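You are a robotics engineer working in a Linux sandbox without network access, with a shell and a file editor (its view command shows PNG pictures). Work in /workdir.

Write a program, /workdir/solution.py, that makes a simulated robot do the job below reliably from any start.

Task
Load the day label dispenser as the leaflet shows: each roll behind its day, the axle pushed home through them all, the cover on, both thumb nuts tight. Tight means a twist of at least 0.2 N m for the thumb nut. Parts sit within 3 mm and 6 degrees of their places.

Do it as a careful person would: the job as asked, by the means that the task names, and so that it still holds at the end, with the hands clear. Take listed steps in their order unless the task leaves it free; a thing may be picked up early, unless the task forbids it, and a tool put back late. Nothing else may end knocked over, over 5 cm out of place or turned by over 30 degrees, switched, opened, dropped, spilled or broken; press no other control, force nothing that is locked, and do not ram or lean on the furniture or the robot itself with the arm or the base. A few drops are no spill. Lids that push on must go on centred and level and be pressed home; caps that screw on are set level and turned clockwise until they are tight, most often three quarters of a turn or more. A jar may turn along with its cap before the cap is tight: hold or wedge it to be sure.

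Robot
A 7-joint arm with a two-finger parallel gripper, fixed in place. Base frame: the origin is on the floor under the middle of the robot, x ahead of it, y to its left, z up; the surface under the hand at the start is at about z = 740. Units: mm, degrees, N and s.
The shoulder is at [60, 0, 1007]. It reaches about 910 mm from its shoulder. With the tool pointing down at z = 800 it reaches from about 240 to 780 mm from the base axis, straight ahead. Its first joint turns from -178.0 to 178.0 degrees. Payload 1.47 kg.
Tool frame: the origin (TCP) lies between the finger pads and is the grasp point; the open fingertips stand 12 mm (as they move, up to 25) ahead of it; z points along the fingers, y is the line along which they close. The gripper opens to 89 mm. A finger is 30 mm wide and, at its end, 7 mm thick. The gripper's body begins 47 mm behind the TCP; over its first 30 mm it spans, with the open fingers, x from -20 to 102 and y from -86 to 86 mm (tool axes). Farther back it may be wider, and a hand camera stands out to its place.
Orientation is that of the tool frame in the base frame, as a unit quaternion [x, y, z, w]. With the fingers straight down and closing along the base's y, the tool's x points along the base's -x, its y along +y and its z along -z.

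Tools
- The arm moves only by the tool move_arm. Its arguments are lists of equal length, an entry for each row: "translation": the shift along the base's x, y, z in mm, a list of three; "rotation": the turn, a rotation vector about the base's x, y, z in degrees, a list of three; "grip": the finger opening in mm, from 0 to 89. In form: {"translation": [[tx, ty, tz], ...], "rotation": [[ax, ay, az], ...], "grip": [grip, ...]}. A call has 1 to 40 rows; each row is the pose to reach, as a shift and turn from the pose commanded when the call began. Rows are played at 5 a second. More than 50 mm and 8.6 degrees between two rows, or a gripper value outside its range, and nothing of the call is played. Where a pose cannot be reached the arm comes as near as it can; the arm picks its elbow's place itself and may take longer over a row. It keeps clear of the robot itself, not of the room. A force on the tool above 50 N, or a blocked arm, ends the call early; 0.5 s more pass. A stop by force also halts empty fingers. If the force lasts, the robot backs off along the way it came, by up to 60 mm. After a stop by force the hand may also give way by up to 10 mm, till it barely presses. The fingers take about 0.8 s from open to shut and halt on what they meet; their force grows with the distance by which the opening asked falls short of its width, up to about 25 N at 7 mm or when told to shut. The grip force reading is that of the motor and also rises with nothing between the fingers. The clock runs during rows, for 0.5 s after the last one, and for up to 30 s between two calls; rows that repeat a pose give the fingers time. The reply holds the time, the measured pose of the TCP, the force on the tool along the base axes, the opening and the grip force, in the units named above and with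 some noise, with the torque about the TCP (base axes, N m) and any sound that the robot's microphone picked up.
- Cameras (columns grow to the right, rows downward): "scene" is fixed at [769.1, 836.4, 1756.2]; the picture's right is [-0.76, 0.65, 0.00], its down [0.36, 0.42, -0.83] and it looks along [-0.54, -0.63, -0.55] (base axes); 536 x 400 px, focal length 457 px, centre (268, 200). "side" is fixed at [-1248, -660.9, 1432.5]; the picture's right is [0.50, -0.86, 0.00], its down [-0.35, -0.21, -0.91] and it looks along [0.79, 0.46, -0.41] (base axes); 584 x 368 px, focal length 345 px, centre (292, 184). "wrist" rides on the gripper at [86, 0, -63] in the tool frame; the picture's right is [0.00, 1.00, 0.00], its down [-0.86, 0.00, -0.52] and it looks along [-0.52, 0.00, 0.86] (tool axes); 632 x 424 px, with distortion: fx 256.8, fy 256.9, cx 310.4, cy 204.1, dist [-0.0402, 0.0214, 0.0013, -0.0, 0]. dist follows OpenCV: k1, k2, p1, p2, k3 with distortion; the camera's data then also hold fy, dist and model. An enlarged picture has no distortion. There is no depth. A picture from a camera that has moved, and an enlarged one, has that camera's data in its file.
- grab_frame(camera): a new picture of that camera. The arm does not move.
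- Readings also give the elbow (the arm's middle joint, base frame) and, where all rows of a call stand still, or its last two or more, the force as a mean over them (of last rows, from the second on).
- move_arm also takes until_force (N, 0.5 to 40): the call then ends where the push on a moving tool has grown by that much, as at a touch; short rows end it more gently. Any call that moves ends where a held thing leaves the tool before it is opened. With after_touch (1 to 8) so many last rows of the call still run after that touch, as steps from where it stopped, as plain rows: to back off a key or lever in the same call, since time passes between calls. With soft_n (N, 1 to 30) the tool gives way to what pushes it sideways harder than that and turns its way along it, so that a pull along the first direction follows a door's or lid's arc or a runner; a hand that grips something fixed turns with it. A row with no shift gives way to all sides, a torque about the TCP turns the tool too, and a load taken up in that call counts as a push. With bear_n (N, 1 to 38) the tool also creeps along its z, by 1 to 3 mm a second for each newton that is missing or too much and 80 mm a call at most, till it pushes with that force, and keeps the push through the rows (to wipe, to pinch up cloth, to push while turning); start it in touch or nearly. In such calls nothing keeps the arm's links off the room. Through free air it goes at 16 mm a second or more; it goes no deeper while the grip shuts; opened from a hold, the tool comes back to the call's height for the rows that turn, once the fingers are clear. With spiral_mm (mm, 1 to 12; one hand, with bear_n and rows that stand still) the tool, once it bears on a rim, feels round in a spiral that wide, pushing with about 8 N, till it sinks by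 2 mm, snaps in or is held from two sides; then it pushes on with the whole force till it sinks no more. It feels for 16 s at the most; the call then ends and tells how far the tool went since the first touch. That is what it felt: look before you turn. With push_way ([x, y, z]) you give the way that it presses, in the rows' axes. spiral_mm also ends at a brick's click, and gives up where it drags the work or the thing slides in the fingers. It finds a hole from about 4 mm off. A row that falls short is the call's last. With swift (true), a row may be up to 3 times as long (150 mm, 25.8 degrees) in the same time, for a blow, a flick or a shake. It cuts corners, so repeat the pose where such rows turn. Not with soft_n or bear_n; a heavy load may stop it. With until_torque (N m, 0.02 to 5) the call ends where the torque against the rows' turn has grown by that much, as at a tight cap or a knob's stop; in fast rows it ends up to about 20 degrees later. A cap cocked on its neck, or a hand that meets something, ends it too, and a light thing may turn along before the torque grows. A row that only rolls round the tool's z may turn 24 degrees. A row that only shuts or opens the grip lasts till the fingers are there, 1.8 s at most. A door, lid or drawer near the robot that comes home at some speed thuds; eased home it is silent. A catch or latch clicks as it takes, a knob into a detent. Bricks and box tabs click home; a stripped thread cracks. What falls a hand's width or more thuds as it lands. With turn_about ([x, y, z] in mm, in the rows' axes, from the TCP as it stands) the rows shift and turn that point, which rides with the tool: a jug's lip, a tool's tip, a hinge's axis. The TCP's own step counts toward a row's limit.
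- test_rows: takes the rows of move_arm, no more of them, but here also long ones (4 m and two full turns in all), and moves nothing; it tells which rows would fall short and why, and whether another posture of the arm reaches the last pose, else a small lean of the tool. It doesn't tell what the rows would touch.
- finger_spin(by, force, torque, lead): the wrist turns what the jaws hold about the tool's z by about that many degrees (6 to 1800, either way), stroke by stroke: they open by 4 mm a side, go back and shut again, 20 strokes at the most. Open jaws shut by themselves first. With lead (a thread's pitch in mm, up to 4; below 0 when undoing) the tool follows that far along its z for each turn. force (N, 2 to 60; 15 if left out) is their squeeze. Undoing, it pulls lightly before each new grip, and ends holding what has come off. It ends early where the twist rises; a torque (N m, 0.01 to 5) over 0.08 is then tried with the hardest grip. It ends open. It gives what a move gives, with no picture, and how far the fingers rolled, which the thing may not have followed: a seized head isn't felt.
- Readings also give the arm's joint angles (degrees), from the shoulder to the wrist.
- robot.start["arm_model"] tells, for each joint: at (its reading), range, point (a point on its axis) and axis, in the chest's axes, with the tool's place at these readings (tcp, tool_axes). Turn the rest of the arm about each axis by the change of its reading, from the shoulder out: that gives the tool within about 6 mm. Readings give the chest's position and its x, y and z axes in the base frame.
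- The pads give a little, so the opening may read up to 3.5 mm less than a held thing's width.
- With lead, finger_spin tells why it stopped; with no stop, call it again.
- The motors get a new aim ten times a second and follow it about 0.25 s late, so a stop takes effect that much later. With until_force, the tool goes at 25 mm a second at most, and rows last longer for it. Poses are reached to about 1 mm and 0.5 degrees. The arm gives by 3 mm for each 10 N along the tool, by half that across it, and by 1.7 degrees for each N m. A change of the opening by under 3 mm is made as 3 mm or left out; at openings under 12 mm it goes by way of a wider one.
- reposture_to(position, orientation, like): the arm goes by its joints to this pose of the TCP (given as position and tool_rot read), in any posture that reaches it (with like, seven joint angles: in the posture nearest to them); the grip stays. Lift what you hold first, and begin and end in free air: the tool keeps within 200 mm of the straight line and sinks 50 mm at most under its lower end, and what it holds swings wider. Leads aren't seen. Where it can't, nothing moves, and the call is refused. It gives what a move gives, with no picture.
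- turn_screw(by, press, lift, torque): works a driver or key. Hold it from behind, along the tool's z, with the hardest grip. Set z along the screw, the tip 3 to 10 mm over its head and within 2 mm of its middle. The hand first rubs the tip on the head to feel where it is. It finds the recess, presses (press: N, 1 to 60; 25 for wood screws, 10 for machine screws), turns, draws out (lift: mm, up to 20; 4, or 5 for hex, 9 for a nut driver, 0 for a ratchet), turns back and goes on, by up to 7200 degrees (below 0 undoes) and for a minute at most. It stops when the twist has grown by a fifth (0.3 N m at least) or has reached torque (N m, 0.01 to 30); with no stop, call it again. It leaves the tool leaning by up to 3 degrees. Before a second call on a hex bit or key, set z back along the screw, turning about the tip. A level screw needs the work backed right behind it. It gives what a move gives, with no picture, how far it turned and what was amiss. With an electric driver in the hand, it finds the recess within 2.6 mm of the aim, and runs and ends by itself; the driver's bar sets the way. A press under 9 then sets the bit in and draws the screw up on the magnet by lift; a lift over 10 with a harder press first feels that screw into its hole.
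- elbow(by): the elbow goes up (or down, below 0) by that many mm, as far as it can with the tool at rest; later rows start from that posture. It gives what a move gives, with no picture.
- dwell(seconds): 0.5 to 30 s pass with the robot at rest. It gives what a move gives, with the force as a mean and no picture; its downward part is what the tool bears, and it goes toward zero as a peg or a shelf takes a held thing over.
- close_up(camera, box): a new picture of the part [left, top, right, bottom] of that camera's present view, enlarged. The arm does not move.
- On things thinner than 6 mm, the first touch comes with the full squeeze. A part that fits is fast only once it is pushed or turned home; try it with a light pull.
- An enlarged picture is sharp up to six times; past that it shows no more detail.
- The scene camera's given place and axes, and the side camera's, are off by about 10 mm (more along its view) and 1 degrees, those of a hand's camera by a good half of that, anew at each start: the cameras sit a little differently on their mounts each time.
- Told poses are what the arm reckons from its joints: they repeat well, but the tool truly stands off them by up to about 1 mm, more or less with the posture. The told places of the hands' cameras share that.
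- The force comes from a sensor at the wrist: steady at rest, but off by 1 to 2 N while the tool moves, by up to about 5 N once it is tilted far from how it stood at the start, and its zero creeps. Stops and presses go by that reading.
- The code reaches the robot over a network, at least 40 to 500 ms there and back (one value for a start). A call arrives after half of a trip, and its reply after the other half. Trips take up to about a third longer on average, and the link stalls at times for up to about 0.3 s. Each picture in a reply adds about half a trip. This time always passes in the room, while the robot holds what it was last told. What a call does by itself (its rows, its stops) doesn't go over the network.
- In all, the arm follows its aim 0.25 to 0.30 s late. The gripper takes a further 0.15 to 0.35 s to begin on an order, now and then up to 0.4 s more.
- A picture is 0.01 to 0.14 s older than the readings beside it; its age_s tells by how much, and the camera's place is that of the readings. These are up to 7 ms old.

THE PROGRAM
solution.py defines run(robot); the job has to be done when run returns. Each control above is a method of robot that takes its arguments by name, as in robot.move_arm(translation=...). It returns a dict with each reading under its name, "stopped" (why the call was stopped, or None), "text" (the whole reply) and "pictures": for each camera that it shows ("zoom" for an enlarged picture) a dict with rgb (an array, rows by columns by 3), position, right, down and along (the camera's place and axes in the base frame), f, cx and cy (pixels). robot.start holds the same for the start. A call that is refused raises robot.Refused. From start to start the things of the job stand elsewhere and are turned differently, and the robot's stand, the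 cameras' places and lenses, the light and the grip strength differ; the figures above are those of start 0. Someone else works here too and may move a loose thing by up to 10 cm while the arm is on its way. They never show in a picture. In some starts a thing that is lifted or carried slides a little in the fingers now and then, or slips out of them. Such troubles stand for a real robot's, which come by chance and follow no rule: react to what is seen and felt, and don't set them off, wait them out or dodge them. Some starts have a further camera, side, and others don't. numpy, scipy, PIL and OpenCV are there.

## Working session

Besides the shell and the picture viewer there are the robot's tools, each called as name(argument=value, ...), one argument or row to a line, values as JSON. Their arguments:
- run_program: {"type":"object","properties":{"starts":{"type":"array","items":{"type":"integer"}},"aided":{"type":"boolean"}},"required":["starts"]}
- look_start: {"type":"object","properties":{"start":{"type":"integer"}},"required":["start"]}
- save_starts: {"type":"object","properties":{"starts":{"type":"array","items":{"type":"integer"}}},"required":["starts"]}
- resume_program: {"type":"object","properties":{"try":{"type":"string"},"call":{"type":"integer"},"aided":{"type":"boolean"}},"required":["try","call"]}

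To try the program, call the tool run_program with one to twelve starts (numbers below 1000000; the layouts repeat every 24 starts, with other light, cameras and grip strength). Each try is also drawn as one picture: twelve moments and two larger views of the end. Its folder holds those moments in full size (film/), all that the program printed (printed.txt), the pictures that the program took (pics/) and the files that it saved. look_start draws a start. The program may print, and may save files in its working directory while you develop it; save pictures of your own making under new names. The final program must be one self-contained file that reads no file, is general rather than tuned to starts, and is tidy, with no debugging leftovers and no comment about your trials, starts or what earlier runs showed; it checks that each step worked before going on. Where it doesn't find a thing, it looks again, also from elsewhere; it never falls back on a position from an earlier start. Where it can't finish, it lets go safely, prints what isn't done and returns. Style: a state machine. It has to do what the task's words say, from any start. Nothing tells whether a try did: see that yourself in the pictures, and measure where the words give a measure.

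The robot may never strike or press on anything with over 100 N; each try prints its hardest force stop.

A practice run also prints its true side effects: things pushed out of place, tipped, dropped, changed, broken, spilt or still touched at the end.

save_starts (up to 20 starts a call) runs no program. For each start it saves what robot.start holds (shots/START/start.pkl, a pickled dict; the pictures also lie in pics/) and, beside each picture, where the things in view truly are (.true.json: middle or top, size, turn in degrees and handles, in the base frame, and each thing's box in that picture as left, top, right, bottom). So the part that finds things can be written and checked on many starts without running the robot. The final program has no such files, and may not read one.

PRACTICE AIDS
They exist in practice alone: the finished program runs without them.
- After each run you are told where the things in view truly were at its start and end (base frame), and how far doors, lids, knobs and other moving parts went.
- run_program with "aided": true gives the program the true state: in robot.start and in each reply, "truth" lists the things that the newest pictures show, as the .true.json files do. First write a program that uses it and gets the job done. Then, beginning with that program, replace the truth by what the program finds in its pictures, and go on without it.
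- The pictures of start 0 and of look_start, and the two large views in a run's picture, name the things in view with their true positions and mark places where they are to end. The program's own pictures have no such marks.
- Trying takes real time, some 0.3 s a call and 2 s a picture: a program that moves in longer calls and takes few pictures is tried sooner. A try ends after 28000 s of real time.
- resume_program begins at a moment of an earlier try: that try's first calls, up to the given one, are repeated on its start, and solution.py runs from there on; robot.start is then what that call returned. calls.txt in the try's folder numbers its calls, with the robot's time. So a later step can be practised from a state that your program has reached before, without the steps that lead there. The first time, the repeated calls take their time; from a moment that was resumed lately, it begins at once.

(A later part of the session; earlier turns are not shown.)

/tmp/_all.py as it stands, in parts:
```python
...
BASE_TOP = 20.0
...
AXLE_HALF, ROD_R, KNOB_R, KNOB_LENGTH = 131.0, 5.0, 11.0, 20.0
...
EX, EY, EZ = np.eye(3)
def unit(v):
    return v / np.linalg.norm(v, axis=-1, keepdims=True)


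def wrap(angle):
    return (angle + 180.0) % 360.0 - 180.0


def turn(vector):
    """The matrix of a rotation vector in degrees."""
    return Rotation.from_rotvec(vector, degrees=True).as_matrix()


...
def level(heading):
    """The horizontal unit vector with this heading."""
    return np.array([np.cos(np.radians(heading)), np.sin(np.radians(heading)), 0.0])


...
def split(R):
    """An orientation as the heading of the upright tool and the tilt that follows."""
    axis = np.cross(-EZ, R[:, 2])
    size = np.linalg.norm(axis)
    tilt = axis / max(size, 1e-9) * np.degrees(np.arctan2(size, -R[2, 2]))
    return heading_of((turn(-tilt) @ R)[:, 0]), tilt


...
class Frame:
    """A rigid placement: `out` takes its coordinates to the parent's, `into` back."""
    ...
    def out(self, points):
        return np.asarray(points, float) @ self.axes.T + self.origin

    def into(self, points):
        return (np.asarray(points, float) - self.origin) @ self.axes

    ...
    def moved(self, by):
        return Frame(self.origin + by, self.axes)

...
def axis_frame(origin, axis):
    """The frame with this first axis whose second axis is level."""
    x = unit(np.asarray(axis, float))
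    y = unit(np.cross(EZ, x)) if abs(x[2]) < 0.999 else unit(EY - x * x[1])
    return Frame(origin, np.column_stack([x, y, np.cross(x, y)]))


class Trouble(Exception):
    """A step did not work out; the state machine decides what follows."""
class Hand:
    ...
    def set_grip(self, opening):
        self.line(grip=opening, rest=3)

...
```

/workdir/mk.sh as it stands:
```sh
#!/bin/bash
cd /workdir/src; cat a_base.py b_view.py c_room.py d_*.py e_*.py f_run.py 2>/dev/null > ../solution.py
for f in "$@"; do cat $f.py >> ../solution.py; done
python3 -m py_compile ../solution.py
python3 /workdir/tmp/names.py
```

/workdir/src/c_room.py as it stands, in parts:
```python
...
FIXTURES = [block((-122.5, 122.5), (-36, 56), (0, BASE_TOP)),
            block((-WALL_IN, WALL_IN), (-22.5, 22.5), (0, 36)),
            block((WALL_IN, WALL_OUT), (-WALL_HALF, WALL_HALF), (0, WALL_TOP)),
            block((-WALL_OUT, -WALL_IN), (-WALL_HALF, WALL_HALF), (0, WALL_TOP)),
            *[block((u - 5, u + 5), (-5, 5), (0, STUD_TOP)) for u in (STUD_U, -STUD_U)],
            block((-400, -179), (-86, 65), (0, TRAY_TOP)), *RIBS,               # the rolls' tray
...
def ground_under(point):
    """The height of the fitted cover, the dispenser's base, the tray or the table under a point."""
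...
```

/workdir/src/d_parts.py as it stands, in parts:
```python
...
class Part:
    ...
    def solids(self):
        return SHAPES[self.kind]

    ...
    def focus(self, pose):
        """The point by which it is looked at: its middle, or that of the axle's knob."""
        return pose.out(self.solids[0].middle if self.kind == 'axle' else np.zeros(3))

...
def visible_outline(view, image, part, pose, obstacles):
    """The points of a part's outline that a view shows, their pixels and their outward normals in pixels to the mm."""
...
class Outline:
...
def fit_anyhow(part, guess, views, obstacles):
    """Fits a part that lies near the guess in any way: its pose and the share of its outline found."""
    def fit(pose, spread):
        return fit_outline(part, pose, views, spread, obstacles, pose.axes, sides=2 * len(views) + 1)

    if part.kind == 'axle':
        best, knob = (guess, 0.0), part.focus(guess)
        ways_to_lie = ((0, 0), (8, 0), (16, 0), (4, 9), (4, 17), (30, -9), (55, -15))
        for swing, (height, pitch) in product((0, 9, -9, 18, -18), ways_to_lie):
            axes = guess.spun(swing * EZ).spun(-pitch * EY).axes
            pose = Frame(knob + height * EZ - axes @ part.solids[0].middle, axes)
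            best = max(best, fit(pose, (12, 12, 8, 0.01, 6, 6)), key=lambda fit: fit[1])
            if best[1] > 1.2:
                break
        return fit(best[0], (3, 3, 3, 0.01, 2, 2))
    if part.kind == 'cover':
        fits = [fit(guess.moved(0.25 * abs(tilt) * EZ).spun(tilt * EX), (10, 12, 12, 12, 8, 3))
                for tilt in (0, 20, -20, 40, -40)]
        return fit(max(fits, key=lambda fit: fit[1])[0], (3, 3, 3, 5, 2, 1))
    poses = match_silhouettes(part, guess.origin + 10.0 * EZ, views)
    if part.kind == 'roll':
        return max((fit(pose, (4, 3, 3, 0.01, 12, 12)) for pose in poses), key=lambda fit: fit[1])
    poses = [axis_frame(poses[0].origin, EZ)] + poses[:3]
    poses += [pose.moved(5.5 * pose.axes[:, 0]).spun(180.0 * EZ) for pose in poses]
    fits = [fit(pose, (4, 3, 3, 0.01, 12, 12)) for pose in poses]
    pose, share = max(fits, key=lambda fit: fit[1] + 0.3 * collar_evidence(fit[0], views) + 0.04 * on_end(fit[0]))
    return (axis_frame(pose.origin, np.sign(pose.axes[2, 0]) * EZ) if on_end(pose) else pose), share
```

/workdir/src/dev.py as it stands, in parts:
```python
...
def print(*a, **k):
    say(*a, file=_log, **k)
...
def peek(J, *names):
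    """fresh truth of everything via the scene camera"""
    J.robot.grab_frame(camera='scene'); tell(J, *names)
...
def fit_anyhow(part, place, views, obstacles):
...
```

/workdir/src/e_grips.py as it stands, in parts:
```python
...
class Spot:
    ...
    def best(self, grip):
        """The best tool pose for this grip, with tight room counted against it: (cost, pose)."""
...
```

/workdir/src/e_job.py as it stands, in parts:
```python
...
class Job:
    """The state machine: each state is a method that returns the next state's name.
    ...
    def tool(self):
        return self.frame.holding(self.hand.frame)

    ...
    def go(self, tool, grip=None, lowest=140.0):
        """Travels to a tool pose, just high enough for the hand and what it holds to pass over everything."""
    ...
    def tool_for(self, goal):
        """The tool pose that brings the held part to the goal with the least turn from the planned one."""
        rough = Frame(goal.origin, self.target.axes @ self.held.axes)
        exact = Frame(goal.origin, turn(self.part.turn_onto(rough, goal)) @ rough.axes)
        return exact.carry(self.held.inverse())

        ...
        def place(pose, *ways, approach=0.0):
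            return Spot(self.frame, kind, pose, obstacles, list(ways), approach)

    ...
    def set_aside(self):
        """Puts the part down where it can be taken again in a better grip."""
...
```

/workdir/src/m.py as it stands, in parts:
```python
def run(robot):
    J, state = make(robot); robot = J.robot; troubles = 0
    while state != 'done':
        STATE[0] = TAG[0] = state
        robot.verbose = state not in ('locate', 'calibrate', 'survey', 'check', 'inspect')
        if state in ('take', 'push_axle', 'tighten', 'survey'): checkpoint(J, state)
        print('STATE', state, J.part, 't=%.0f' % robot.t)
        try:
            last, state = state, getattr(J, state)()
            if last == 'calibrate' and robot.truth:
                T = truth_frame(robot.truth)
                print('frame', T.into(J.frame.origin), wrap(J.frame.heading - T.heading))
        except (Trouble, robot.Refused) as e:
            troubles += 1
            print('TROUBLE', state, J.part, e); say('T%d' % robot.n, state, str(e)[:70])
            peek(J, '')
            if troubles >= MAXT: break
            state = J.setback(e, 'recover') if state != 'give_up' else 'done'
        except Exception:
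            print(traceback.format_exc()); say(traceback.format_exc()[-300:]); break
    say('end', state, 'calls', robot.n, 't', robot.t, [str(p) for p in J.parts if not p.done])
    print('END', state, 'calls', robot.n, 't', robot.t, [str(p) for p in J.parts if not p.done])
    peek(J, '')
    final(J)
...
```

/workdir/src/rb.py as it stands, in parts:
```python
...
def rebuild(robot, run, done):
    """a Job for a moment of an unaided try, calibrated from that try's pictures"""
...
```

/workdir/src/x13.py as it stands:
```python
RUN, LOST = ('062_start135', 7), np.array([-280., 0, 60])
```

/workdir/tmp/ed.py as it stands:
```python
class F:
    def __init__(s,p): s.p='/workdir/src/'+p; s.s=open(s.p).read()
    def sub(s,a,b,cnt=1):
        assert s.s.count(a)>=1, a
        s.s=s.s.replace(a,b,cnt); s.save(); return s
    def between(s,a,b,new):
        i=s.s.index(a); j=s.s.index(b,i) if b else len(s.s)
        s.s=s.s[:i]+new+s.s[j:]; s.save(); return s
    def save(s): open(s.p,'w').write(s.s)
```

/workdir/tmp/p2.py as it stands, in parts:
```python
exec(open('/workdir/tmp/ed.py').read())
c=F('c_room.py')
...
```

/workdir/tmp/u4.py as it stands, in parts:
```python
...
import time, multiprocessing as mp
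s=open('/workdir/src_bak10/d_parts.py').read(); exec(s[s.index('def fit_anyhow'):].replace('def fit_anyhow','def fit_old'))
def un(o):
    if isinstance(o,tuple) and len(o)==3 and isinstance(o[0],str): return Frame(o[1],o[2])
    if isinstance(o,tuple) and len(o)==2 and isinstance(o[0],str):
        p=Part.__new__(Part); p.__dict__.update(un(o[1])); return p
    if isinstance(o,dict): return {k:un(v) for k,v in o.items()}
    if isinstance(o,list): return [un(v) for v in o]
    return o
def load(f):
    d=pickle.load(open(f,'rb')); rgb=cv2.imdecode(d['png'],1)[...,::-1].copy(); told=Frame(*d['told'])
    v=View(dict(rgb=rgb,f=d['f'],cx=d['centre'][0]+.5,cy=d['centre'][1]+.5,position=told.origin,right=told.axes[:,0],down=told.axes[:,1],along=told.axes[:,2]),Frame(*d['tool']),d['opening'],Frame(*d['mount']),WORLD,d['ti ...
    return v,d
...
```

```bash
cd /workdir && grep -n "STATE\|TROUBLE\|EXAMINE\|Setback\|TRUE axle\|FINAL" runs/064_start135/log.txt | cut -c1-190 | head -40; sed -n '/STATE take axle/,/TROUBLE/p' runs/064_start135/log.txt | head -14 | cut -c1-210
```

```text
1:STATE recover axle t=543
6:STATE choose axle t=550
8:STATE survey axle t=551
13:STATE search axle t=555
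21:  EXAMINE [14, 16, 18] axle q 1.33 [-272.8  -19.7   11.6] h 0 tilt 92 err [ 1.2  0.3 -0.3] true yaw -179.9 tilt 15 0.4s
22:STATE choose axle t=576
25:STATE take axle t=577
32:Setback: the axle needs a better grip.
33:STATE set_aside axle t=597
40:STATE search axle t=614
46:  EXAMINE [34, 36, 38] axle q 1.59 [-58.3 169.5   8. ] h 30 tilt 92 err [ 0.9 -0.8  0.1] true yaw -149.9 tilt 11 0.4s
47:STATE choose axle t=633
48:STATE inspect axle t=633
56:STATE choose black roll t=654
59:STATE take axle t=655
66:TROUBLE take axle the axle has left the fingers
74:   TRUE axle rod [-60.2 170.3   7.9] yaw -149.9 tilt 2 [734.0, 763.0] pitch 1.4 
79:Setback: the axle has left the fingers.
80:STATE recover axle t=669
85:STATE choose axle t=676
86:STATE inspect axle t=676
94:STATE choose black roll t=697
96:STATE survey axle t=699
101:STATE search axle t=702
108:  EXAMINE [90, 93, 95] axle q 1.60 [-58.8 170.1   7.7] h 29 tilt 92 err [ 1.3 -0.1 -0.2] true yaw -149.9 tilt 2 0.5s
109:STATE choose axle t=726
112:STATE take axle t=728
120:STATE fit_axle axle t=745
132:STATE push_axle axle t=772
145:STATE check axle t=802
147:STATE choose axle t=808
150:STATE take cover t=809
157:STATE fit_cover cover t=828
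167:STATE check cover t=844
169:STATE choose cover t=846
172:STATE take MON nut t=848
180:STATE fit_nut MON nut t=863
190:STATE tighten MON nut t=874
426:STATE check MON nut t=1250
428:STATE choose MON nut t=1253
STATE take axle t=577
   [21 t=584.2] 24  p=[-355.4   13.3  106. ] F=[ 0.6  1.4 -0.4] M=[-0.15  0.06 -0.05] w=39.9 gf=0.0 j=[49, -3, -22, 143, -30, 47, 47]   
  MEASURE w0022 axle q 1.52 [-273.9  -20.    10.9] moved [-1.1 -0.3 -0.7] [ 0.  -0.   0.1] h 0.2 z -1.7 err [ 0.1 -0.  -1.1] true yaw -179.9 tilt 15
   [23 t=588.0] 5  p=[-385.9   12.3   84.9] F=[0.6 0.7 0.8] M=[-0.07  0.12 -0.1 ] w=16.0 gf=0.1 j=[49, -6, -18, 152, -46, 44, 64]   
   [24 t=591.7] 14 {'until_force': 5.0} p=[-372.1   -9.6   36.9] F=[0.6 0.6 0.9] M=[-0.02  0.1  -0.07] w=16.0 gf=0.2 j=[45, 3, -21, 151, -54, 33, 69]   
   [25 t=593.8] 4  p=[-372.4   -9.3   36.6] F=[0.5 1.6 0.7] M=[-0.03  0.1  -0.06] w=10.1 gf=28.3 j=[45, 3, -21, 151, -54, 33, 69]   
   [26 t=597.1] 6 {'until_force': 15.0} p=[-371.7   -9.6   96.9] F=[ 0.4  0.7 -0.8] M=[-0.05  0.16 -0.05] w=10.1 gf=27.7 j=[51, -8, -24, 151, -48, 45, 60]   
Setback: the axle needs a better grip.
STATE set_aside axle t=597
   [27 t=601.2] 16  p=[-145.2  120.8   95.1] F=[ 0.8  0.2 -1.2] M=[-0.06  0.14  0.01] w=9.7 gf=27.8 j=[38, 28, -19, 107, 20, 32, -24]   
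   [28 t=604.0] 10 {'until_force': 3.0} p=[-145.   121.1   47.2] F=[ 0.8  0.1 -0.9] M=[-0.09  0.21 -0.01] w=9.7 gf=28.0 j=[36, 33, -16, 108, 23, 26, -26]   
   [29 t=607.0] 11 {'until_force': 3.0} p=[-144.6  120.7   34.6] F=[0.9 0.3 0.7] M=[-0.02  0.05  0.04] w=9.7 gf=28.1 j=[35, 35, -15, 107, 24, 25, -27] stopped in row 11: TOUCH  
   [30 t=608.7] 4 {'until_force': 3.0} p=[-144.6  120.7   34.6] F=[0.6 0.3 0.9] M=[-0.01  0.03 -0.02] w=9.7 gf=27.9 j=[35, 35, -15, 107, 24, 25, -27] stopped in row 4: TOUCH  
   [31 t=610.9] 4  p=[-144.6  120.7   34.6] F=[0.6 0.3 0.8] M=[-0.04  0.09  0.  ] w=23.1 gf=0.1 j=[35, 35, -15, 107, 24, 25, -27]   
```

```bash
cd /workdir && cat > tmp/u5.py <<'E'
import sys,re
for s in sys.argv[1:]:
    L=[l.split() for l in open('/workdir/runs/%s/calls.txt'%s) if l[0].isdigit()]
    k=''.join(l[3][0] for l in L)
    m=[m for m in re.finditer(r'(m{1,2}c){7,}',k) if float(L[m.start()][1])>250][0]
    i=m.start()+[x.end() for x in re.finditer('c',m.group())][4]; print(s,L[i-1], L[i])
E
python3 tmp/u5.py 062_start124 062_start125 062_start126 062_start129 062_start134 062_start132
cat > src/x12.py <<'E'
def make(robot):
    t = robot.start['t']
    for f in sorted(glob.glob('/workdir/runs/06[12]_start*/calls.txt')):
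        if f.split('/')[3] in RUNS and any(l.split()[1] == '%.1f' % t for l in open(f) if l[0].isdigit()): run = f.split('/')[3]
    J = rebuild(robot, run, RUNS[run][0]); J.hand.grip = J.hand.width
    J.part.lost_at = RUNS[run][1]; J.inspect = lambda: (setattr(J, 'inspected', True), 'choose')[1]
    return J, 'recover'
MAXT = 60
E
cat > src/x14.py <<'E'
RUNS = {'062_start%d' % k: (7, None) for k in (124, 125, 126, 129, 134, 132)}
ND = [0]; rng = np.random.default_rng(int(time.time()))
def fit_axle(self):
    print('HELD after', self.setbacks.get(self.part, 0), 'setbacks'); say('drop', ND[0], 'setbacks', self.setbacks.get(self.part, 0))
    ND[0] += 1; self.setbacks[self.part] = -1
    if ND[0] > 9:
        self.stand, self.target = self.part.pose, self.source; self.set_aside(); return 'done'
    goal = axis_frame([rng.uniform(-310, -262), rng.uniform(-60, 45), rng.uniform(45, 90)], level(rng.normal(0, 2)))
    self.go(self.tool_for(goal)); self.hand.set_grip(30.0); self.robot.dwell(seconds=3); self.hand.set_grip(0.0)
    peek(self, 'axle'); raise Trouble('dropped')
Job.fit_axle = fit_axle
_co = Job.close_on
def co(self, tool):
    print('GRIP w %.0f narrow %.0f at' % (self.grip.width, self.grip.narrow), self.grip.tool.out(EZ * 25).round(1), 'tilt %.0f' % np.degrees(np.arccos(-tool.axes[2, 2]))); _co(self, tool)
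Job.close_on = co
def say(*a, _s=say):
    if not str(a[0]).startswith('T') or 'dropped' not in a[-1]: _s(*a)
E
./mk.sh dev rb m x12 x14
```

```text
062_start124 ['151', '342.2', 's', 'close_up'] ['152', '344.2', 's', 'move_arm']
062_start125 ['152', '321.7', 's', 'close_up'] ['153', '323.5', 's', 'move_arm']
062_start126 ['197', '408.6', 's', 'close_up'] ['198', '410.6', 's', 'move_arm']
062_start129 ['150', '347.6', 's', 'close_up'] ['151', '349.6', 's', 'move_arm']
062_start134 ['147', '323.8', 's', 'close_up'] ['148', '325.8', 's', 'move_arm']
062_start132 ['148', '328.0', 's', 'close_up'] ['149', '329.9', 's', 'move_arm']
```

resume_program(
  try="062_start124",
  call=152,
  aided=true,
)

```text
start 124: the program crashed; ended at 345 s after 1 calls; force stops 0; side effects: none; picture: runs/065_start124/film.png
truly, at the start (base frame, mm): blue label roll middle [570.0, -243.0, 770.0], turned 0.0 degrees; yellow label roll middle [656.0, -159.0, 770.0], turned 0.0 degrees; red label roll middle [570.0, -299.0, 770.0], turned 0.0 degrees; brown label roll middle [570.0, -131.0, 770.0], turned 0.0 degrees; green label roll middle [656.0, -271.0, 770.0], turned 0.0 degrees; orange label roll middle [570.0, -187.0, 770.0], turned 0.0 degrees; black label roll middle [656.0, -215.0, 770.0], turned 0.0 degrees; axle rod middle [504.0, 65.0, 757.0], turned -90.0 degrees; clear cover middle [700.0, 147.0, 755.0], turned -85.0 degrees; thumb nut middle [411.0, -29.0, 748.0], turned -139.0 degrees; thumb nut middle [452.0, -136.0, 748.0], turned 109.0 degrees
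truly, at the end (base frame, mm): blue label roll middle [607.0, 168.0, 786.0], turned 0.0 degrees; yellow label roll middle [605.0, 137.0, 786.0], turned 0.0 degrees; red label roll middle [603.0, 105.0, 786.0], turned 0.0 degrees; brown label roll middle [603.0, 75.0, 786.0], turned 0.0 degrees; green label roll middle [603.0, 44.0, 786.0], turned 0.0 degrees; orange label roll middle [603.0, 12.0, 786.0], turned 0.0 degrees; black label roll middle [603.0, -17.0, 786.0], turned 0.0 degrees; axle rod middle [504.0, 65.0, 757.0], turned -90.0 degrees; clear cover middle [700.0, 147.0, 755.0], turned -85.0 degrees; thumb nut middle [411.0, -29.0, 748.0], turned -139.0 degrees; thumb nut middle [452.0, -136.0, 748.0], turned 109.0 degrees; day label leaflet middle [876.0, -80.0, 873.0], turned -85.0 degrees
calibrated 8 0.9651785714285714 0.19997195228100195 [775.9  145.2  740.45] -0.11752581073905433
Traceback (most recent call last):
  File "solution.py", line 2335, in run
    print('STATE', state, J.part, 't=%.0f' % robot.t)
    ~~~~~^^^^^^^^^^^^^^^^^^^^^^^^^^^^^^^^^^^^^^^^^^^^
  File "solution.py", line 2158, in print
    say(*a, file=_log, **k)
    ~~~^^^^^^^^^^^^^^^^^^^^
TypeError: say() got an unexpected keyword argument 'file'
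```

```bash
cd /workdir && cat > src/x12.py <<'E'
def make(robot):
    t = robot.start['t']
    def when(run, call): return [float(l.split()[1]) for l in open('/workdir/runs/%s/calls.txt' % run) if l.split()[0] == str(call)][0]
    run, call, done, lost = min(RUNS, key=lambda r: abs(when(*r[:2]) - t)); say(run, call, t)
    J = rebuild(robot, run, done); J.hand.grip = J.hand.width
    J.part.lost_at = lost; J.inspect = lambda: (setattr(J, 'inspected', True), 'choose')[1]
    return J, 'recover'
MAXT = 60
E
python3 - <<'E'
s=open('/workdir/src/x14.py').read()
s=s[:s.index('def say(')]
s=s.replace("RUNS = {'062_start%d' % k: (7, None) for k in (124, 125, 126, 129, 134, 132)}","RUNS = [('062_start%d' % k, c, 7, None) for k, c in ((124, 152), (125, 153), (126, 198), (129, 151), (134, 148), (132, 149))]")
open('/workdir/src/x14.py','w').write(s)
s=open('/workdir/src/m.py').read()
s=s.replace("say('T%d' % robot.n, state, str(e)[:70])","str(e) == 'dropped' or say('T%d' % robot.n, state, str(e)[:70])")
open('/workdir/src/m.py','w').write(s)
E
./mk.sh dev rb m x12 x14
```

```text
(no output)
```

resume_program(
  try="062_start124",
  call=152,
  aided=true,
)

```text
start 124: the program crashed; ended at 354 s after 5 calls; force stops 0; side effects: none; picture: runs/066_start124/film.png
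truly, at the start (base frame, mm): blue label roll middle [570.0, -243.0, 770.0], turned 0.0 degrees; yellow label roll middle [656.0, -159.0, 770.0], turned 0.0 degrees; red label roll middle [570.0, -299.0, 770.0], turned 0.0 degrees; brown label roll middle [570.0, -131.0, 770.0], turned 0.0 degrees; green label roll middle [656.0, -271.0, 770.0], turned 0.0 degrees; orange label roll middle [570.0, -187.0, 770.0], turned 0.0 degrees; black label roll middle [656.0, -215.0, 770.0], turned 0.0 degrees; axle rod middle [504.0, 65.0, 757.0], turned -90.0 degrees; clear cover middle [700.0, 147.0, 755.0], turned -85.0 degrees; thumb nut middle [411.0, -29.0, 748.0], turned -139.0 degrees; thumb nut middle [452.0, -136.0, 748.0], turned 109.0 degrees
truly, at the end (base frame, mm): blue label roll middle [607.0, 168.0, 786.0], turned 0.0 degrees; yellow label roll middle [605.0, 137.0, 786.0], turned 0.0 degrees; red label roll middle [603.0, 105.0, 786.0], turned 0.0 degrees; brown label roll middle [603.0, 75.0, 786.0], turned 0.0 degrees; green label roll middle [603.0, 44.0, 786.0], turned 0.0 degrees; orange label roll middle [603.0, 12.0, 786.0], turned 0.0 degrees; black label roll middle [603.0, -17.0, 786.0], turned 0.0 degrees; axle rod middle [504.0, 65.0, 757.0], turned -90.0 degrees; clear cover middle [700.0, 147.0, 755.0], turned -85.0 degrees; thumb nut middle [411.0, -29.0, 748.0], turned -139.0 degrees; thumb nut middle [452.0, -136.0, 748.0], turned 109.0 degrees; day label leaflet middle [876.0, -80.0, 873.0], turned -85.0 degrees
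062_start124 152 344.2
calibrated 8 0.98125 0.2801559419390367 [605.62  75.21 740.27] 89.93875717709597
Traceback (most recent call last):
  File "solution.py", line 2334, in run
    if state in ('take', 'push_axle', 'tighten', 'survey'): checkpoint(J, state)
                                                            ~~~~~~~~~~^^^^^^^^^^
  File "solution.py", line 2229, in checkpoint
    pickle.dump(d, open('c%04d.ck' % J.robot.n, 'wb')); print('CHECKPOINT', state, J.robot.n, J.robot.t)
    ~~~~~~~~~~~^^^^^^^^^^^^^^^^^^^^^^^^^^^^^^^^^^^^^^^
AttributeError: Can't get local object 'make.<locals>.<lambda>'
```

```bash
cd /workdir && sed -i "s/; J.inspect = lambda: (setattr(J, 'inspected', True), 'choose')\[1\]/; Job.inspect = lambda J: (setattr(J, 'inspected', True), 'choose')[1]/" src/x12.py && rm -f runs/066_start124/*.ck && ./mk.sh dev rb m x12 x14
```

```text
(no output)
```

resume_program(
  try="062_start124",
  call=152,
  aided=true,
)

```text
start 124: the program ran to its end; ended at 1687 s after 600 calls; force stops 0; side effects: none; picture: runs/067_start124/film.png
truly, at the start (base frame, mm): blue label roll middle [570.0, -243.0, 770.0], turned 0.0 degrees; yellow label roll middle [656.0, -159.0, 770.0], turned 0.0 degrees; red label roll middle [570.0, -299.0, 770.0], turned 0.0 degrees; brown label roll middle [570.0, -131.0, 770.0], turned 0.0 degrees; green label roll middle [656.0, -271.0, 770.0], turned 0.0 degrees; orange label roll middle [570.0, -187.0, 770.0], turned 0.0 degrees; black label roll middle [656.0, -215.0, 770.0], turned 0.0 degrees; axle rod middle [504.0, 65.0, 757.0], turned -90.0 degrees; clear cover middle [700.0, 147.0, 755.0], turned -85.0 degrees; thumb nut middle [411.0, -29.0, 748.0], turned -139.0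 degrees; thumb nut middle [452.0, -136.0, 748.0], turned 109.0 degrees
truly, at the end (base frame, mm): blue label roll middle [607.0, 168.0, 786.0], turned 0.0 degrees; yellow label roll middle [605.0, 137.0, 786.0], turned 0.0 degrees; red label roll middle [603.0, 105.0, 786.0], turned 0.0 degrees; brown label roll middle [603.0, 75.0, 786.0], turned 0.0 degrees; green label roll middle [603.0, 44.0, 786.0], turned 0.0 degrees; orange label roll middle [603.0, 12.0, 786.0], turned 0.0 degrees; black label roll middle [603.0, -17.0, 786.0], turned 0.0 degrees; axle rod middle [436.0, 15.0, 748.0], turned -60.0 degrees; clear cover middle [700.0, 147.0, 755.0], turned -85.0 degrees; thumb nut middle [411.0, -29.0, 748.0], turned -139.0 degrees; thumb nut middle [452.0, -136.0, 748.0], turned 109.0 degrees; day label leaflet middle [876.0, -80.0, 873.0], turned -85.0 degrees
062_start124 152 344.2
drop 0 setbacks 0
drop 1 setbacks 1
T112 take the hand was stopped: stopped in row 2: the force on the tool changed 
drop 2 setbacks 2
drop 3 setbacks 1
T274 set_aside the arm was stopped on its way: stopped in row 7: the held thing left 
drop 4 setbacks 2
drop 5 setbacks 0
drop 6 setbacks 1
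T425 take the axle has left the fingers
drop 7 setbacks 2
T513 set_aside the arm was stopped on its way: stopped in row 8: the held thing left 
drop 8 setbacks 2
drop 9 setbacks 1
end done calls 599 t 1687.0 ['axle', 'cover', 'MON nut', 'SUN nut']
```

```bash
cd /workdir && grep -E "^GRIP|TROUBLE|STATE drag" runs/067_start124/log.txt | cut -c1-110 | awk '{printf "%s | ", $0} /dropped/{print ""}' | sed 's/TROUBLE//g; s/  */ /g'; grep -B6 "TROUBLE take axle the hand was stopped" runs/067_start124/log.txt | cut -c1-200
```

```text
GRIP w 10 narrow 0 at [-93. 0. -6.] tilt 0 | fit_axle axle dropped | 
GRIP w 10 narrow 8 at [-20. 0. -3.] tilt 2 | GRIP w 10 narrow 0 at [-72. 0. -6.] tilt 2 | fit_axle axle dropped | 
GRIP w 10 narrow 8 at [-92. -2. -5.] tilt 4 | take axle the hand was stopped: stopped in row 2: the force on the tool changed by as much as was aske | GRIP w 10 narrow 8 at [-92. 0. -3.] tilt 25 | GRIP w 10 narrow 0 at [-72. 0. -6.] tilt 1 | fit_axle axle dropped | 
GRIP w 10 narrow 8 at [-20. 0. 1.1] tilt 15 | GRIP w 10 narrow 0 at [-72. 0. -6.] tilt 2 | fit_axle axle dropped | 
GRIP w 10 narrow 0 at [-72. 0. -1.] tilt 16 | set_aside axle the arm was stopped on its way: stopped in row 7: the held thing left the tool; the com | GRIP w 10 narrow 0 at [-88. 0. -6.] tilt 0 | fit_axle axle dropped | 
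GRIP w 10 narrow 0 at [-72. 0. -1.9] tilt 16 | fit_axle axle dropped | 
GRIP w 10 narrow 8 at [-20. 0. -3.] tilt 5 | GRIP w 10 narrow 0 at [-72. 0. -6.] tilt 1 | fit_axle axle dropped | 
GRIP w 22 narrow 0 at [-121. 0. -7.9] tilt 1 | take axle the axle has left the fingers | GRIP w 22 narrow 0 at [-121. 0. -7.9] tilt 2 | GRIP w 10 narrow 0 at [-72. 0. -6.] tilt 1 | fit_axle axle dropped | 
GRIP w 10 narrow 0 at [-72. 0. -1.] tilt 21 | set_aside axle the arm was stopped on its way: stopped in row 8: the held thing left the tool; the com | GRIP w 10 narrow 0 at [-88. 0. -4.] tilt 11 | fit_axle axle dropped | 
GRIP w 22 narrow 0 at [-121. 0. -7.9] tilt 0 | GRIP w 10 narrow 0 at [-72. 0. -6.] tilt 1 |   MEASURE w0108 axle q 1.06 [-286.3  -69.5    5.3] moved [ 0.5  0.8 -1.4] [ 0.  -0.   0.4] h 0.1 z -4.2 err [ 0.8 -2.8 -6.5] true yaw -178.9 tilt 144
GRIP w 10 narrow 8 at [-92.  -2.  -5.] tilt 4
   [109 t=577.5] 4  p=[-372.2  -71.2   86.9] F=[-0.4 -0.5  0.6] M=[ 0.07 -0.08  0.  ] w=16.0 gf=0.1 j=[-10, 52, -23, 65, 15, 63, 58]   
   [110 t=581.1] 14 {'until_force': 5.0} p=[-376.5  -71.7   32. ] F=[-0.3 -0.4  0.6] M=[ 0.07 -0.07  0.  ] w=16.0 gf=0.1 j=[-11, 57, -22, 65, 17, 57, 57]   
   [111 t=587.4] 4  p=[-376.4  -70.3   31. ] F=[0.2 2.9 1.2] M=[ 0.02 -0.13  0.21] w=11.9 gf=27.6 j=[-11, 57, -21, 66, 17, 57, 57]   
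   [112 t=588.9] 6 {'until_force': 15.0} p=[-376.3  -70.5   31.4] F=[ 0.2  0.9 -0.5] M=[ 0.02 -0.02  0.04] w=11.6 gf=27.7 j=[-11, 57, -21, 66, 16, 58, 57] stopped in row 2: TOUCH  
TROUBLE take axle the hand was stopped: stopped in row 2: the force on the tool changed by as much as was asked; the commanded pose now lies on the row's line, as far along as the tool got
```

resume_program(
  try="062_start126",
  call=198,
  aided=true,
)

```text
start 126: the program ran to its end; ended at 1416 s after 485 calls; force stops 0; side effects: none; picture: runs/068_start126/film.png
truly, at the start (base frame, mm): blue label roll middle [457.0, 179.0, 770.0], turned -90.0 degrees; yellow label roll middle [541.0, 93.0, 770.0], turned -90.0 degrees; red label roll middle [401.0, 179.0, 770.0], turned -90.0 degrees; brown label roll middle [569.0, 179.0, 770.0], turned -90.0 degrees; green label roll middle [429.0, 93.0, 770.0], turned -90.0 degrees; orange label roll middle [513.0, 179.0, 770.0], turned -90.0 degrees; black label roll middle [485.0, 93.0, 770.0], turned -90.0 degrees; axle rod middle [678.0, 315.0, 748.0], turned 173.0 degrees; clear cover middle [756.0, 41.0, 755.0], turned 179.0 degrees; thumb nut middle [511.0, 268.0, 748.0], turned -171.0 degrees; thumb nut middle [486.0, 362.0, 748.0], turned 174.0 degrees; day label leaflet middle [665.0, -143.0, 873.0], turned -177.0 degrees; probe thermometer middle [550.0, -638.0, 909.0], turned 180.0 degrees
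truly, at the end (base frame, mm): blue label roll middle [868.0, 143.0, 786.0], turned 90.0 degrees; yellow label roll middle [838.0, 146.0, 786.0], turned -90.0 degrees; red label roll middle [807.0, 145.0, 785.0], turned -90.0 degrees; brown label roll middle [775.0, 146.0, 786.0], turned -90.0 degrees; green label roll middle [744.0, 146.0, 786.0], turned -90.0 degrees; orange label roll middle [713.0, 146.0, 786.0], turned -90.0 degrees; black label roll middle [683.0, 146.0, 786.0], turned -90.0 degrees; axle rod middle [715.0, 313.0, 748.0], turned -180.0 degrees; clear cover middle [756.0, 41.0, 755.0], turned 179.0 degrees; thumb nut middle [511.0, 268.0, 748.0], turned -171.0 degrees; thumb nut middle [486.0, 362.0, 748.0], turned 174.0 degrees; day label leaflet middle [665.0, -143.0, 873.0], turned -177.0 degrees
062_start126 198 410.6
drop 0 setbacks 0
drop 1 setbacks 1
drop 2 setbacks 0
T101 fit_axle the arm was stopped on its way: stopped in row 5: the held thing left 
T126 take the axle has left the fingers
drop 3 setbacks 1
drop 4 setbacks 1
T239 set_aside the arm was stopped on its way: stopped in row 13: the held thing left
drop 5 setbacks 2
drop 6 setbacks 1
drop 7 setbacks 1
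drop 8 setbacks 1
drop 9 setbacks 1
end done calls 484 t 1416.0 ['axle', 'cover', 'MON nut', 'SUN nut']
```

```bash
cd /workdir && cat > tmp/p3.py <<'E'
exec(open('/workdir/tmp/ed.py').read())
d=F('d_parts.py')
d.sub("""        return fit(best[0], (3, 3, 3, 0.01, 2, 2))
""","""        pose, share = fit(best[0], (3, 3, 3, 0.01, 2, 2))
        knob = part.focus(pose)
        sunk = max(np.degrees((min(ground_under(point), BASE_TOP) + ROD_R - point[2]) / np.linalg.norm(point - knob))
                   for point in pose.out(np.outer((0.0, 60.0, AXLE_HALF), EX)))
        if sunk > 0.3:      # the rod cannot lie below the ground
            axes = turn(-sunk * unit(np.cross(EZ, pose.axes[:, 0]))) @ pose.axes
            return fit(Frame(knob - axes @ part.solids[0].middle, axes), (2, 2, 1, 0.01, 0.1, 2))
        return pose, share
""")
E
python3 tmp/p3.py; cat > tmp/u6.py <<'E'
exec(open('/workdir/tmp/u4.py').read().split("def one(f)")[0])
def one(f):
    e=pickle.load(open(f,'rb')); vs=[load(os.path.dirname(f)+'/w%04d.pk'%n) for n in e['ns']]
    parts=un(vs[0][1]['parts']); fr=Frame(*vs[0][1]['frame']); part=parts[7]
    obs=FIXTURES+[p.distance for p in parts if p.pose is not None and p is not part]; place=un(e['place'])
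    T=[t for _,d in vs for t in d['truth'] or [] if 'axle' in t['name']]
    if not T or not isinstance(place,Frame): return None
    t=T[0]; out=[]
    for fn in (fit_old,fit_anyhow):
        pose,sh=fn(part,place,[v for v,_ in vs],obs); out.append((round(float(np.linalg.norm(pose.origin-fr.into(t['centre']))),1),round(sh,2)))
    return f[14:],out
fs=[f for f in sorted(glob.glob('/workdir/runs/*/x*.ex')) if pickle.load(open(f,'rb')).get('kind')=='axle']
with mp.get_context('fork').Pool(2) as P: out=[o for o in P.map(one,fs,1) if o]
print(len(out)); [print(o) for o in out if o[1][0]!=o[1][1] or 3<o[1][1][0]<40]
E
python3 tmp/u6.py
echo "RUNS = [('062_start128', c, 9, np.array([117., 0, 98])) for c in (374, 506, 737)]" > src/x13.py; ./mk.sh dev rb m x12 x13
```

```text
121
('042_start20/x0175.ex', [(2.0, 1.54), (1.9, 1.54)])
('042_start20/x0269.ex', [(2.3, 1.47), (1.6, 1.45)])
('042_start20/x0299.ex', [(2.2, 1.45), (1.6, 1.46)])
('042_start3/x0454.ex', [(251.6, 0.49), (251.1, 0.45)])
('042_start5/x0181.ex', [(1.6, 1.54), (1.3, 1.54)])
('042_start7/x0244.ex', [(287.4, 0.42), (286.7, 0.42)])
('042_start7/x0327.ex', [(236.0, 0.26), (234.7, 0.31)])
('042_start7/x0334.ex', [(175.7, 0.55), (174.6, 0.51)])
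('042_start7/x0348.ex', [(5.8, 1.15), (0.8, 1.14)])
('049_start10/x0217.ex', [(0.7, 1.49), (1.1, 1.46)])
('049_start10/x0348.ex', [(3.9, 1.28), (1.1, 1.28)])
('049_start16/x0243.ex', [(2.1, 1.19), (2.3, 1.19)])
('049_start20/x0175.ex', [(1.9, 1.36), (1.9, 1.37)])
('049_start20/x0262.ex', [(184.6, 0.25), (189.8, 0.25)])
('049_start20/x0312.ex', [(1.3, 1.54), (1.2, 1.54)])
('049_start3/x0280.ex', [(10.4, 0.33), (10.4, 0.33)])
('049_start3/x0295.ex', [(308.0, 0.57), (307.0, 0.45)])
('049_start3/x0302.ex', [(142.8, 0.17), (139.8, 0.17)])
('049_start3/x0387.ex', [(9.0, 1.19), (9.0, 1.19)])
('049_start3/x0394.ex', [(6.2, 0.37), (6.2, 0.37)])
('049_start3/x0418.ex', [(26.4, 0.3), (24.7, 0.27)])
('049_start3/x0520.ex', [(18.7, 0.32), (18.7, 0.32)])
('049_start3/x0528.ex', [(310.1, 0.58), (309.7, 0.34)])
('049_start3/x0647.ex', [(7.2, 0.45), (7.2, 0.45)])
('049_start3/x0661.ex', [(308.1, 0.57), (307.1, 0.46)])
('049_start5/x0240.ex', [(27.2, 0.46), (27.2, 0.46)])
('049_start5/x0257.ex', [(9.0, 1.24), (9.0, 1.24)])
('049_start5/x0425.ex', [(291.0, 0.48), (290.1, 0.48)])
('049_start5/x0432.ex', [(28.8, 0.3), (27.8, 0.28)])
('049_start5/x0625.ex', [(293.8, 0.14), (293.3, 0.14)])
('049_start5/x0669.ex', [(1.4, 1.3), (1.1, 1.32)])
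('049_start5/x0705.ex', [(7.5, 1.22), (7.5, 1.22)])
('049_start7/x0305.ex', [(3.1, 1.21), (3.1, 1.21)])
('055_start14/x0203.ex', [(1.6, 1.47), (1.7, 1.46)])
('058_start110/x0249.ex', [(0.9, 1.46), (1.0, 1.46)])
('064_start135/x0096.ex', [(1.4, 1.6), (1.4, 1.61)])
('067_start124/x0069.ex', [(1.1, 1.56), (1.0, 1.56)])
('067_start124/x0104.ex', [(6.2, 1.18), (1.9, 1.35)])
('067_start124/x0417.ex', [(1.1, 1.47), (1.2, 1.49)])
('067_start124/x0449.ex', [(2.0, 1.54), (1.1, 1.47)])
('068_start126/x0043.ex', [(0.9, 1.43), (0.9, 1.44)])
('068_start126/x0307.ex', [(0.8, 1.6), (0.9, 1.59)])
('068_start126/x0343.ex', [(8.9, 1.2), (8.9, 1.2)])
```

resume_program(
  try="062_start128",
  call=506,
  aided=true,
)

```text
start 128: the program ran to its end; ended at 1629 s after 241 calls; force stops 0; side effects: none; picture: runs/069_start128/film.png
truly, at the start (base frame, mm): blue label roll middle [570.0, -243.0, 770.0], turned 0.0 degrees; yellow label roll middle [656.0, -159.0, 770.0], turned 0.0 degrees; red label roll middle [570.0, -299.0, 770.0], turned 0.0 degrees; brown label roll middle [570.0, -131.0, 770.0], turned 0.0 degrees; green label roll middle [656.0, -271.0, 770.0], turned 0.0 degrees; orange label roll middle [570.0, -187.0, 770.0], turned 0.0 degrees; black label roll middle [656.0, -215.0, 770.0], turned 0.0 degrees; axle rod middle [478.0, 30.0, 749.0], turned -117.0 degrees; clear cover middle [727.0, 74.0, 755.0], turned -91.0 degrees; thumb nut middle [477.0, -153.0, 748.0], turned -107.0 degrees; thumb nut middle [415.0, -253.0, 748.0], turned -109.0 degrees
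truly, at the end (base frame, mm): blue label roll middle [603.0, 169.0, 786.0], turned 0.0 degrees; yellow label roll middle [603.0, 137.0, 786.0], turned 0.0 degrees; red label roll middle [603.0, 106.0, 786.0], turned 0.0 degrees; brown label roll middle [603.0, 76.0, 786.0], turned 0.0 degrees; green label roll middle [603.0, 44.0, 786.0], turned 0.0 degrees; orange label roll middle [604.0, 13.0, 786.0], turned 0.0 degrees; black label roll middle [606.0, -18.0, 786.0], turned 180.0 degrees; axle rod middle [604.0, 62.0, 785.0], turned -90.0 degrees; clear cover middle [606.0, 74.0, 821.0], turned -90.0 degrees; thumb nut middle [605.0, -42.0, 832.0], turned -116.0 degrees; thumb nut middle [605.0, 192.0, 832.0], turned 126.0 degrees; day label leaflet middle [893.0, -4.0, 873.0], turned -85.0 degrees
062_start128 506 973.2
end done calls 238 t 1625.4 []
```

```bash
cd /workdir && grep -E "STATE|TROUBLE|EXAMINE|Setback|twist" runs/069_start128/log.txt | cut -c1-150 | head -24; grep -A12 "EXAMINE \[33[0-9], 34" runs/068_start126/log.txt | grep -E "EXAMINE|MEASURE|GRIP|w=" | cut -c1-170
cat > tmp/u7.py <<'E'
exec(open('/workdir/tmp/u4.py').read().split("def one(f)")[0])
rows=[]
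for f in ('068_start126/x0343','049_start3/x0387','049_start5/x0257','049_start5/x0705'):
    f='/workdir/runs/'+f+'.ex'; e=pickle.load(open(f,'rb')); vs=[load(os.path.dirname(f)+'/w%04d.pk'%n) for n in e['ns']]
    parts=un(vs[0][1]['parts']); fr=Frame(*vs[0][1]['frame']); part=parts[7]
    obs=FIXTURES+[p.distance for p in parts if p.pose is not None and p is not part]; place=un(e['place'])
    t=[t for _,d in vs for t in d['truth'] or [] if 'axle' in t['name']][0]
    pose,sh=fit_anyhow(part,place,[v for v,_ in vs],obs); print(pose.origin,pose.axes[:,0],fr.into(t['centre']),pose.heading,wrap(t['yaw']-fr.heading+180),place.origin,place.heading)
    ims=[]
    for v,_ in vs:
        im=v.rgb[...,::-1].copy()
        for q in visible_outline(v,v.val,part,pose,obs)[1]: cv2.circle(im,tuple(int(k) for k in q),2,(0,0,255),-1)
        ims.append(cv2.resize(im,(380,255),interpolation=cv2.INTER_AREA))
    rows.append(np.hstack(ims))
cv2.imwrite('/workdir/tmp/a.png',np.vstack(rows))
E
python3 tmp/u7.py
```

```text
STATE recover MON nut t=973
STATE choose MON nut t=976
STATE survey MON nut t=977
  EXAMINE [6, 8, 10] MON nut q 0.97 [110.5 -11.7  95.6] h -129 tilt 42 err [-0.3  0.8 -0.2] true yaw 172.1 tilt 43 2.3s
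STATE search MON nut t=1000
  EXAMINE [16, 18, 20] MON nut q 0.97 [110.7 -12.   96. ] h -133 tilt 41 err [-0.1  0.5  0.2] true yaw 172.1 tilt 43 2.5s
STATE choose MON nut t=1018
STATE take MON nut t=1022
Setback: the MON nut needs a better grip.
STATE set_aside MON nut t=1038
STATE search MON nut t=1057
  EXAMINE [36, 38, 40] MON nut q 1.00 [-150.8  161.5    7.6] h 0 tilt 0 err [-0.4  0.2 -0.2] true yaw 37.1 tilt 0 2.5s
STATE choose MON nut t=1075
STATE take MON nut t=1079
STATE fit_nut MON nut t=1096
STATE tighten MON nut t=1106
The MON nut holds a twist of 0.29 N m.
STATE check MON nut t=1331
STATE choose MON nut t=1335
STATE take SUN nut t=1336
STATE fit_nut SUN nut t=1355
STATE tighten SUN nut t=1364
The SUN nut holds a twist of 0.32 N m.
STATE check SUN nut t=1617
  EXAMINE [338, 340, 342] axle q 1.19 [-293.9    3.1    9.8] h -2 tilt 91 err [1.  8.9 0.3] true yaw 174.1 tilt 79 0.4s
   [344 t=1100.5] 1  p=[-365.2  114.   111.9] F=[-0.  -0.2 -0.4] M=[-0.05  0.07  0.  ] w=88.8 gf=0.0 j=[63, 35, -22, 93, -7, 92, 130]   
   [345 t=1107.6] 26  p=[-419.3    6.3  103.1] F=[ 0.7  0.8 -0.9] M=[-0.06  0.05  0.01] w=51.6 gf=0.1 j=[53, -15, -27, 153, -10, 41, 36]   
  MEASURE w0346 axle q 1.42 [-294.3    1.4    9. ] moved [-0.4 -1.7 -0.8] [-0.   0.  -0.8] h -2.3 z -0.6 err [ 0.6  7.2 -0.5] true yaw 174.1 tilt 79
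GRIP w 22 narrow 0 at [-126.     0.    -7.9] tilt 1
   [347 t=1110.7] 4  p=[-419.7    6.    82.9] F=[ 0.4  0.7 -0.4] M=[-0.09  0.04  0.02] w=35.6 gf=0.2 j=[53, -11, -28, 155, -9, 36, 36]   
   [348 t=1114.2] 14 {'until_force': 5.0} p=[-420.1    7.    27.2] F=[ 0.3  0.6 -0.5] M=[-0.09  0.05  0.01] w=35.6 gf=0.2 j=[55, 0, -28, 156, 1, 23, 28]   
   [349 t=1116.3] 4  p=[-420.1    5.    27.1] F=[ 0.9 -2.7  0.3] M=[-0.18 -0.18 -0.05] w=21.6 gf=27.9 j=[55, 0, -28, 156, 0, 23, 29]   
   [350 t=1119.5] 6 {'until_force': 15.0} p=[-420.3    6.1   87.4] F=[ 0.2  0.5 -1.7] M=[-0.09  0.18  0.01] w=21.6 gf=27.7 j=[56, -13, -30, 154, -10, 37, 37]   
[-293.92    3.05    9.79] [ 1.   -0.03 -0.01] [-294.89   -5.8     9.55] -1.5799283910288024 -5.882474189260961 [-294.58   -0.55    8.2 ] -3.4094394314970256
[-239.7     5.29   42.27] [0.97 0.13 0.21] [-242.2     0.92   49.67] 7.757860736932094 5.901693978690673 [-245.    -19.34    8.22] -1.9999999999999913
[-223.07    6.95   44.48] [0.97 0.09 0.23] [-226.41   10.35   52.07] 5.23959881142894 6.953652560304022 [-221.88  -18.83    8.22] -4.4999999999999885
[-260.31    2.1    20.11] [ 1.   -0.09 -0.03] [-262.48   -3.05   15.07] -5.080629424233728 -8.046347439695978 [-265.12   -1.      8.24] -6.736569209715034
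```

View /workdir/tmp/a.png

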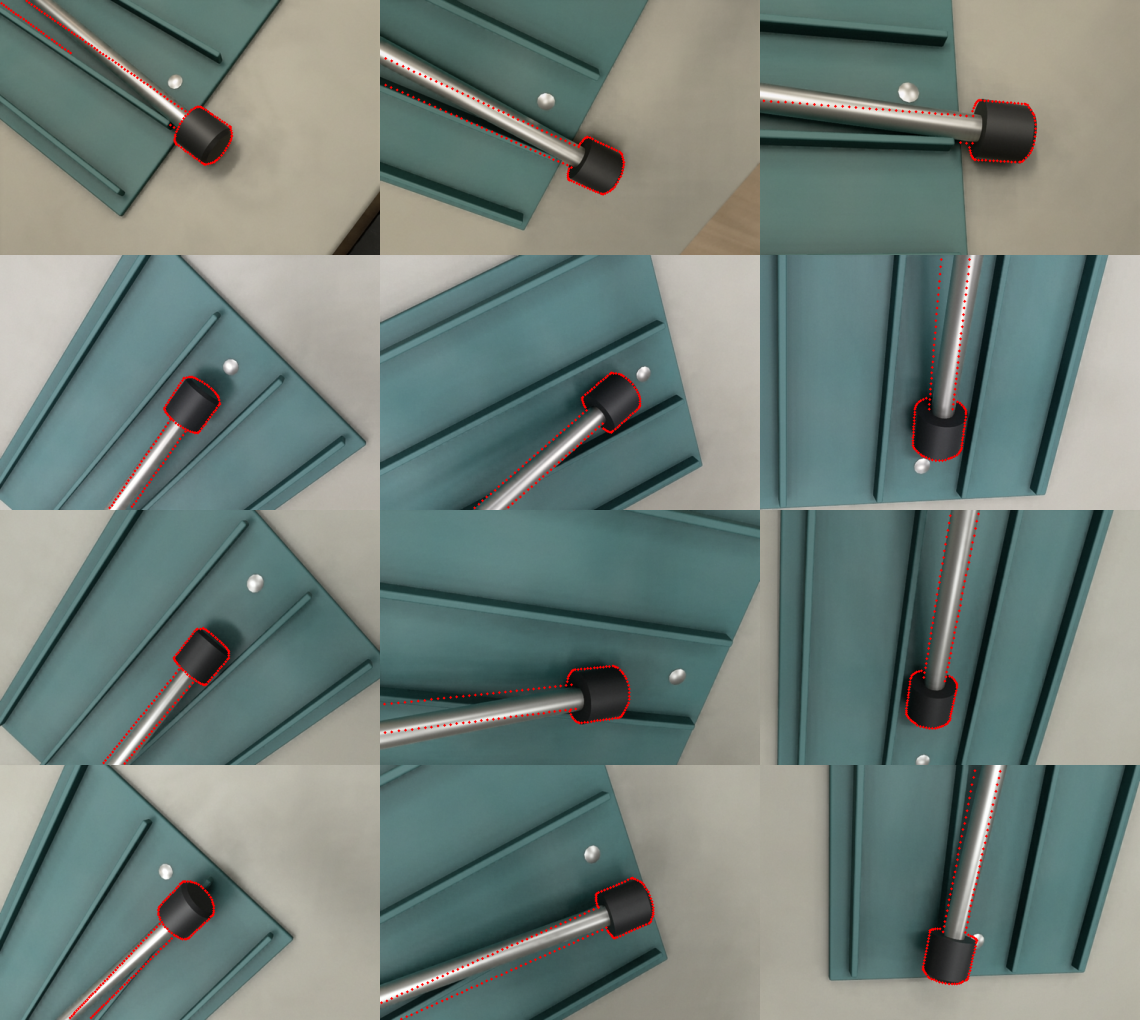

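```bash
cd /workdir && cat > tmp/p4.py <<'E'
exec(open('/workdir/tmp/ed.py').read())
d=F('d_parts.py')
d.between("    if part.kind == 'axle':\n        best, knob","    if part.kind == 'cover':\n        fits","""    def swung(pose, swing, pitch):
        axes = turn(swing * EZ - pitch * unit(np.cross(EZ, pose.axes[:, 0]))) @ pose.axes
        return Frame(part.focus(pose) - axes @ part.solids[0].middle, axes)

    if part.kind == 'axle':
        best = (guess, 0.0)
        ways_to_lie = ((0, 0), (8, 0), (16, 0), (4, 9), (4, 17), (30, -9), (55, -15))
        for swing, (height, pitch) in product((0, 9, -9, 18, -18), ways_to_lie):
            best = max(best, fit(swung(guess, swing, pitch).moved(height * EZ), (12, 12, 8, 0.01, 6, 6)), key=lambda fit: fit[1])
            if best[1] > 1.2:
                break
        pose, share = max((fit(swung(best[0], swing, pitch), (3, 3, 3, 0.01, 2, 2))
                           for swing, pitch in product((0, 3, -3), repeat=2)), key=lambda fit: fit[1])
        sunk = max(np.degrees((min(ground_under(point), BASE_TOP) + ROD_R - point[2]) / np.linalg.norm(point - part.focus(pose)))
                   for point in pose.out(np.outer((0.0, 60.0, AXLE_HALF), EX)))
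        return fit(swung(pose, 0.0, sunk), (2, 2, 1, 0.01, 0.1, 2)) if sunk > 0.3 else (pose, share)
""")
E
python3 tmp/p4.py; cat >> tmp/u6.py <<'E'
E
sed -i 's/^print(len(out)).*/a=np.array([o[1] for o in out]); [print("ok>0.85:",(a[:,k,1]>.85).sum(),"err>3:",((a[:,k,1]>.85)\&(a[:,k,0]>3)).sum(),"err>40:",((a[:,k,1]>.85)\&(a[:,k,0]>40)).sum(),"max false",a[a[:,k,0]>40,k,1].max(),"median",np.median(a[a[:,k,1]>.85,k,0])) for k in (0,1)]; [print(o) for o in out if o[1][1][1]>.85 and o[1][1][0]>2.5]/' tmp/u6.py; python3 tmp/u6.py
```

```text
ok>0.85: 87 err>3: 8 err>40: 0 max false 0.75 median 1.2
ok>0.85: 87 err>3: 3 err>40: 0 max false 0.76 median 1.2
('049_start16/x0179.ex', [(2.2, 1.34), (2.6, 1.39)])
('049_start7/x0214.ex', [(2.0, 1.24), (4.2, 1.26)])
('049_start7/x0305.ex', [(3.1, 1.21), (3.5, 1.22)])
('067_start124/x0266.ex', [(0.8, 1.31), (3.8, 1.37)])
```

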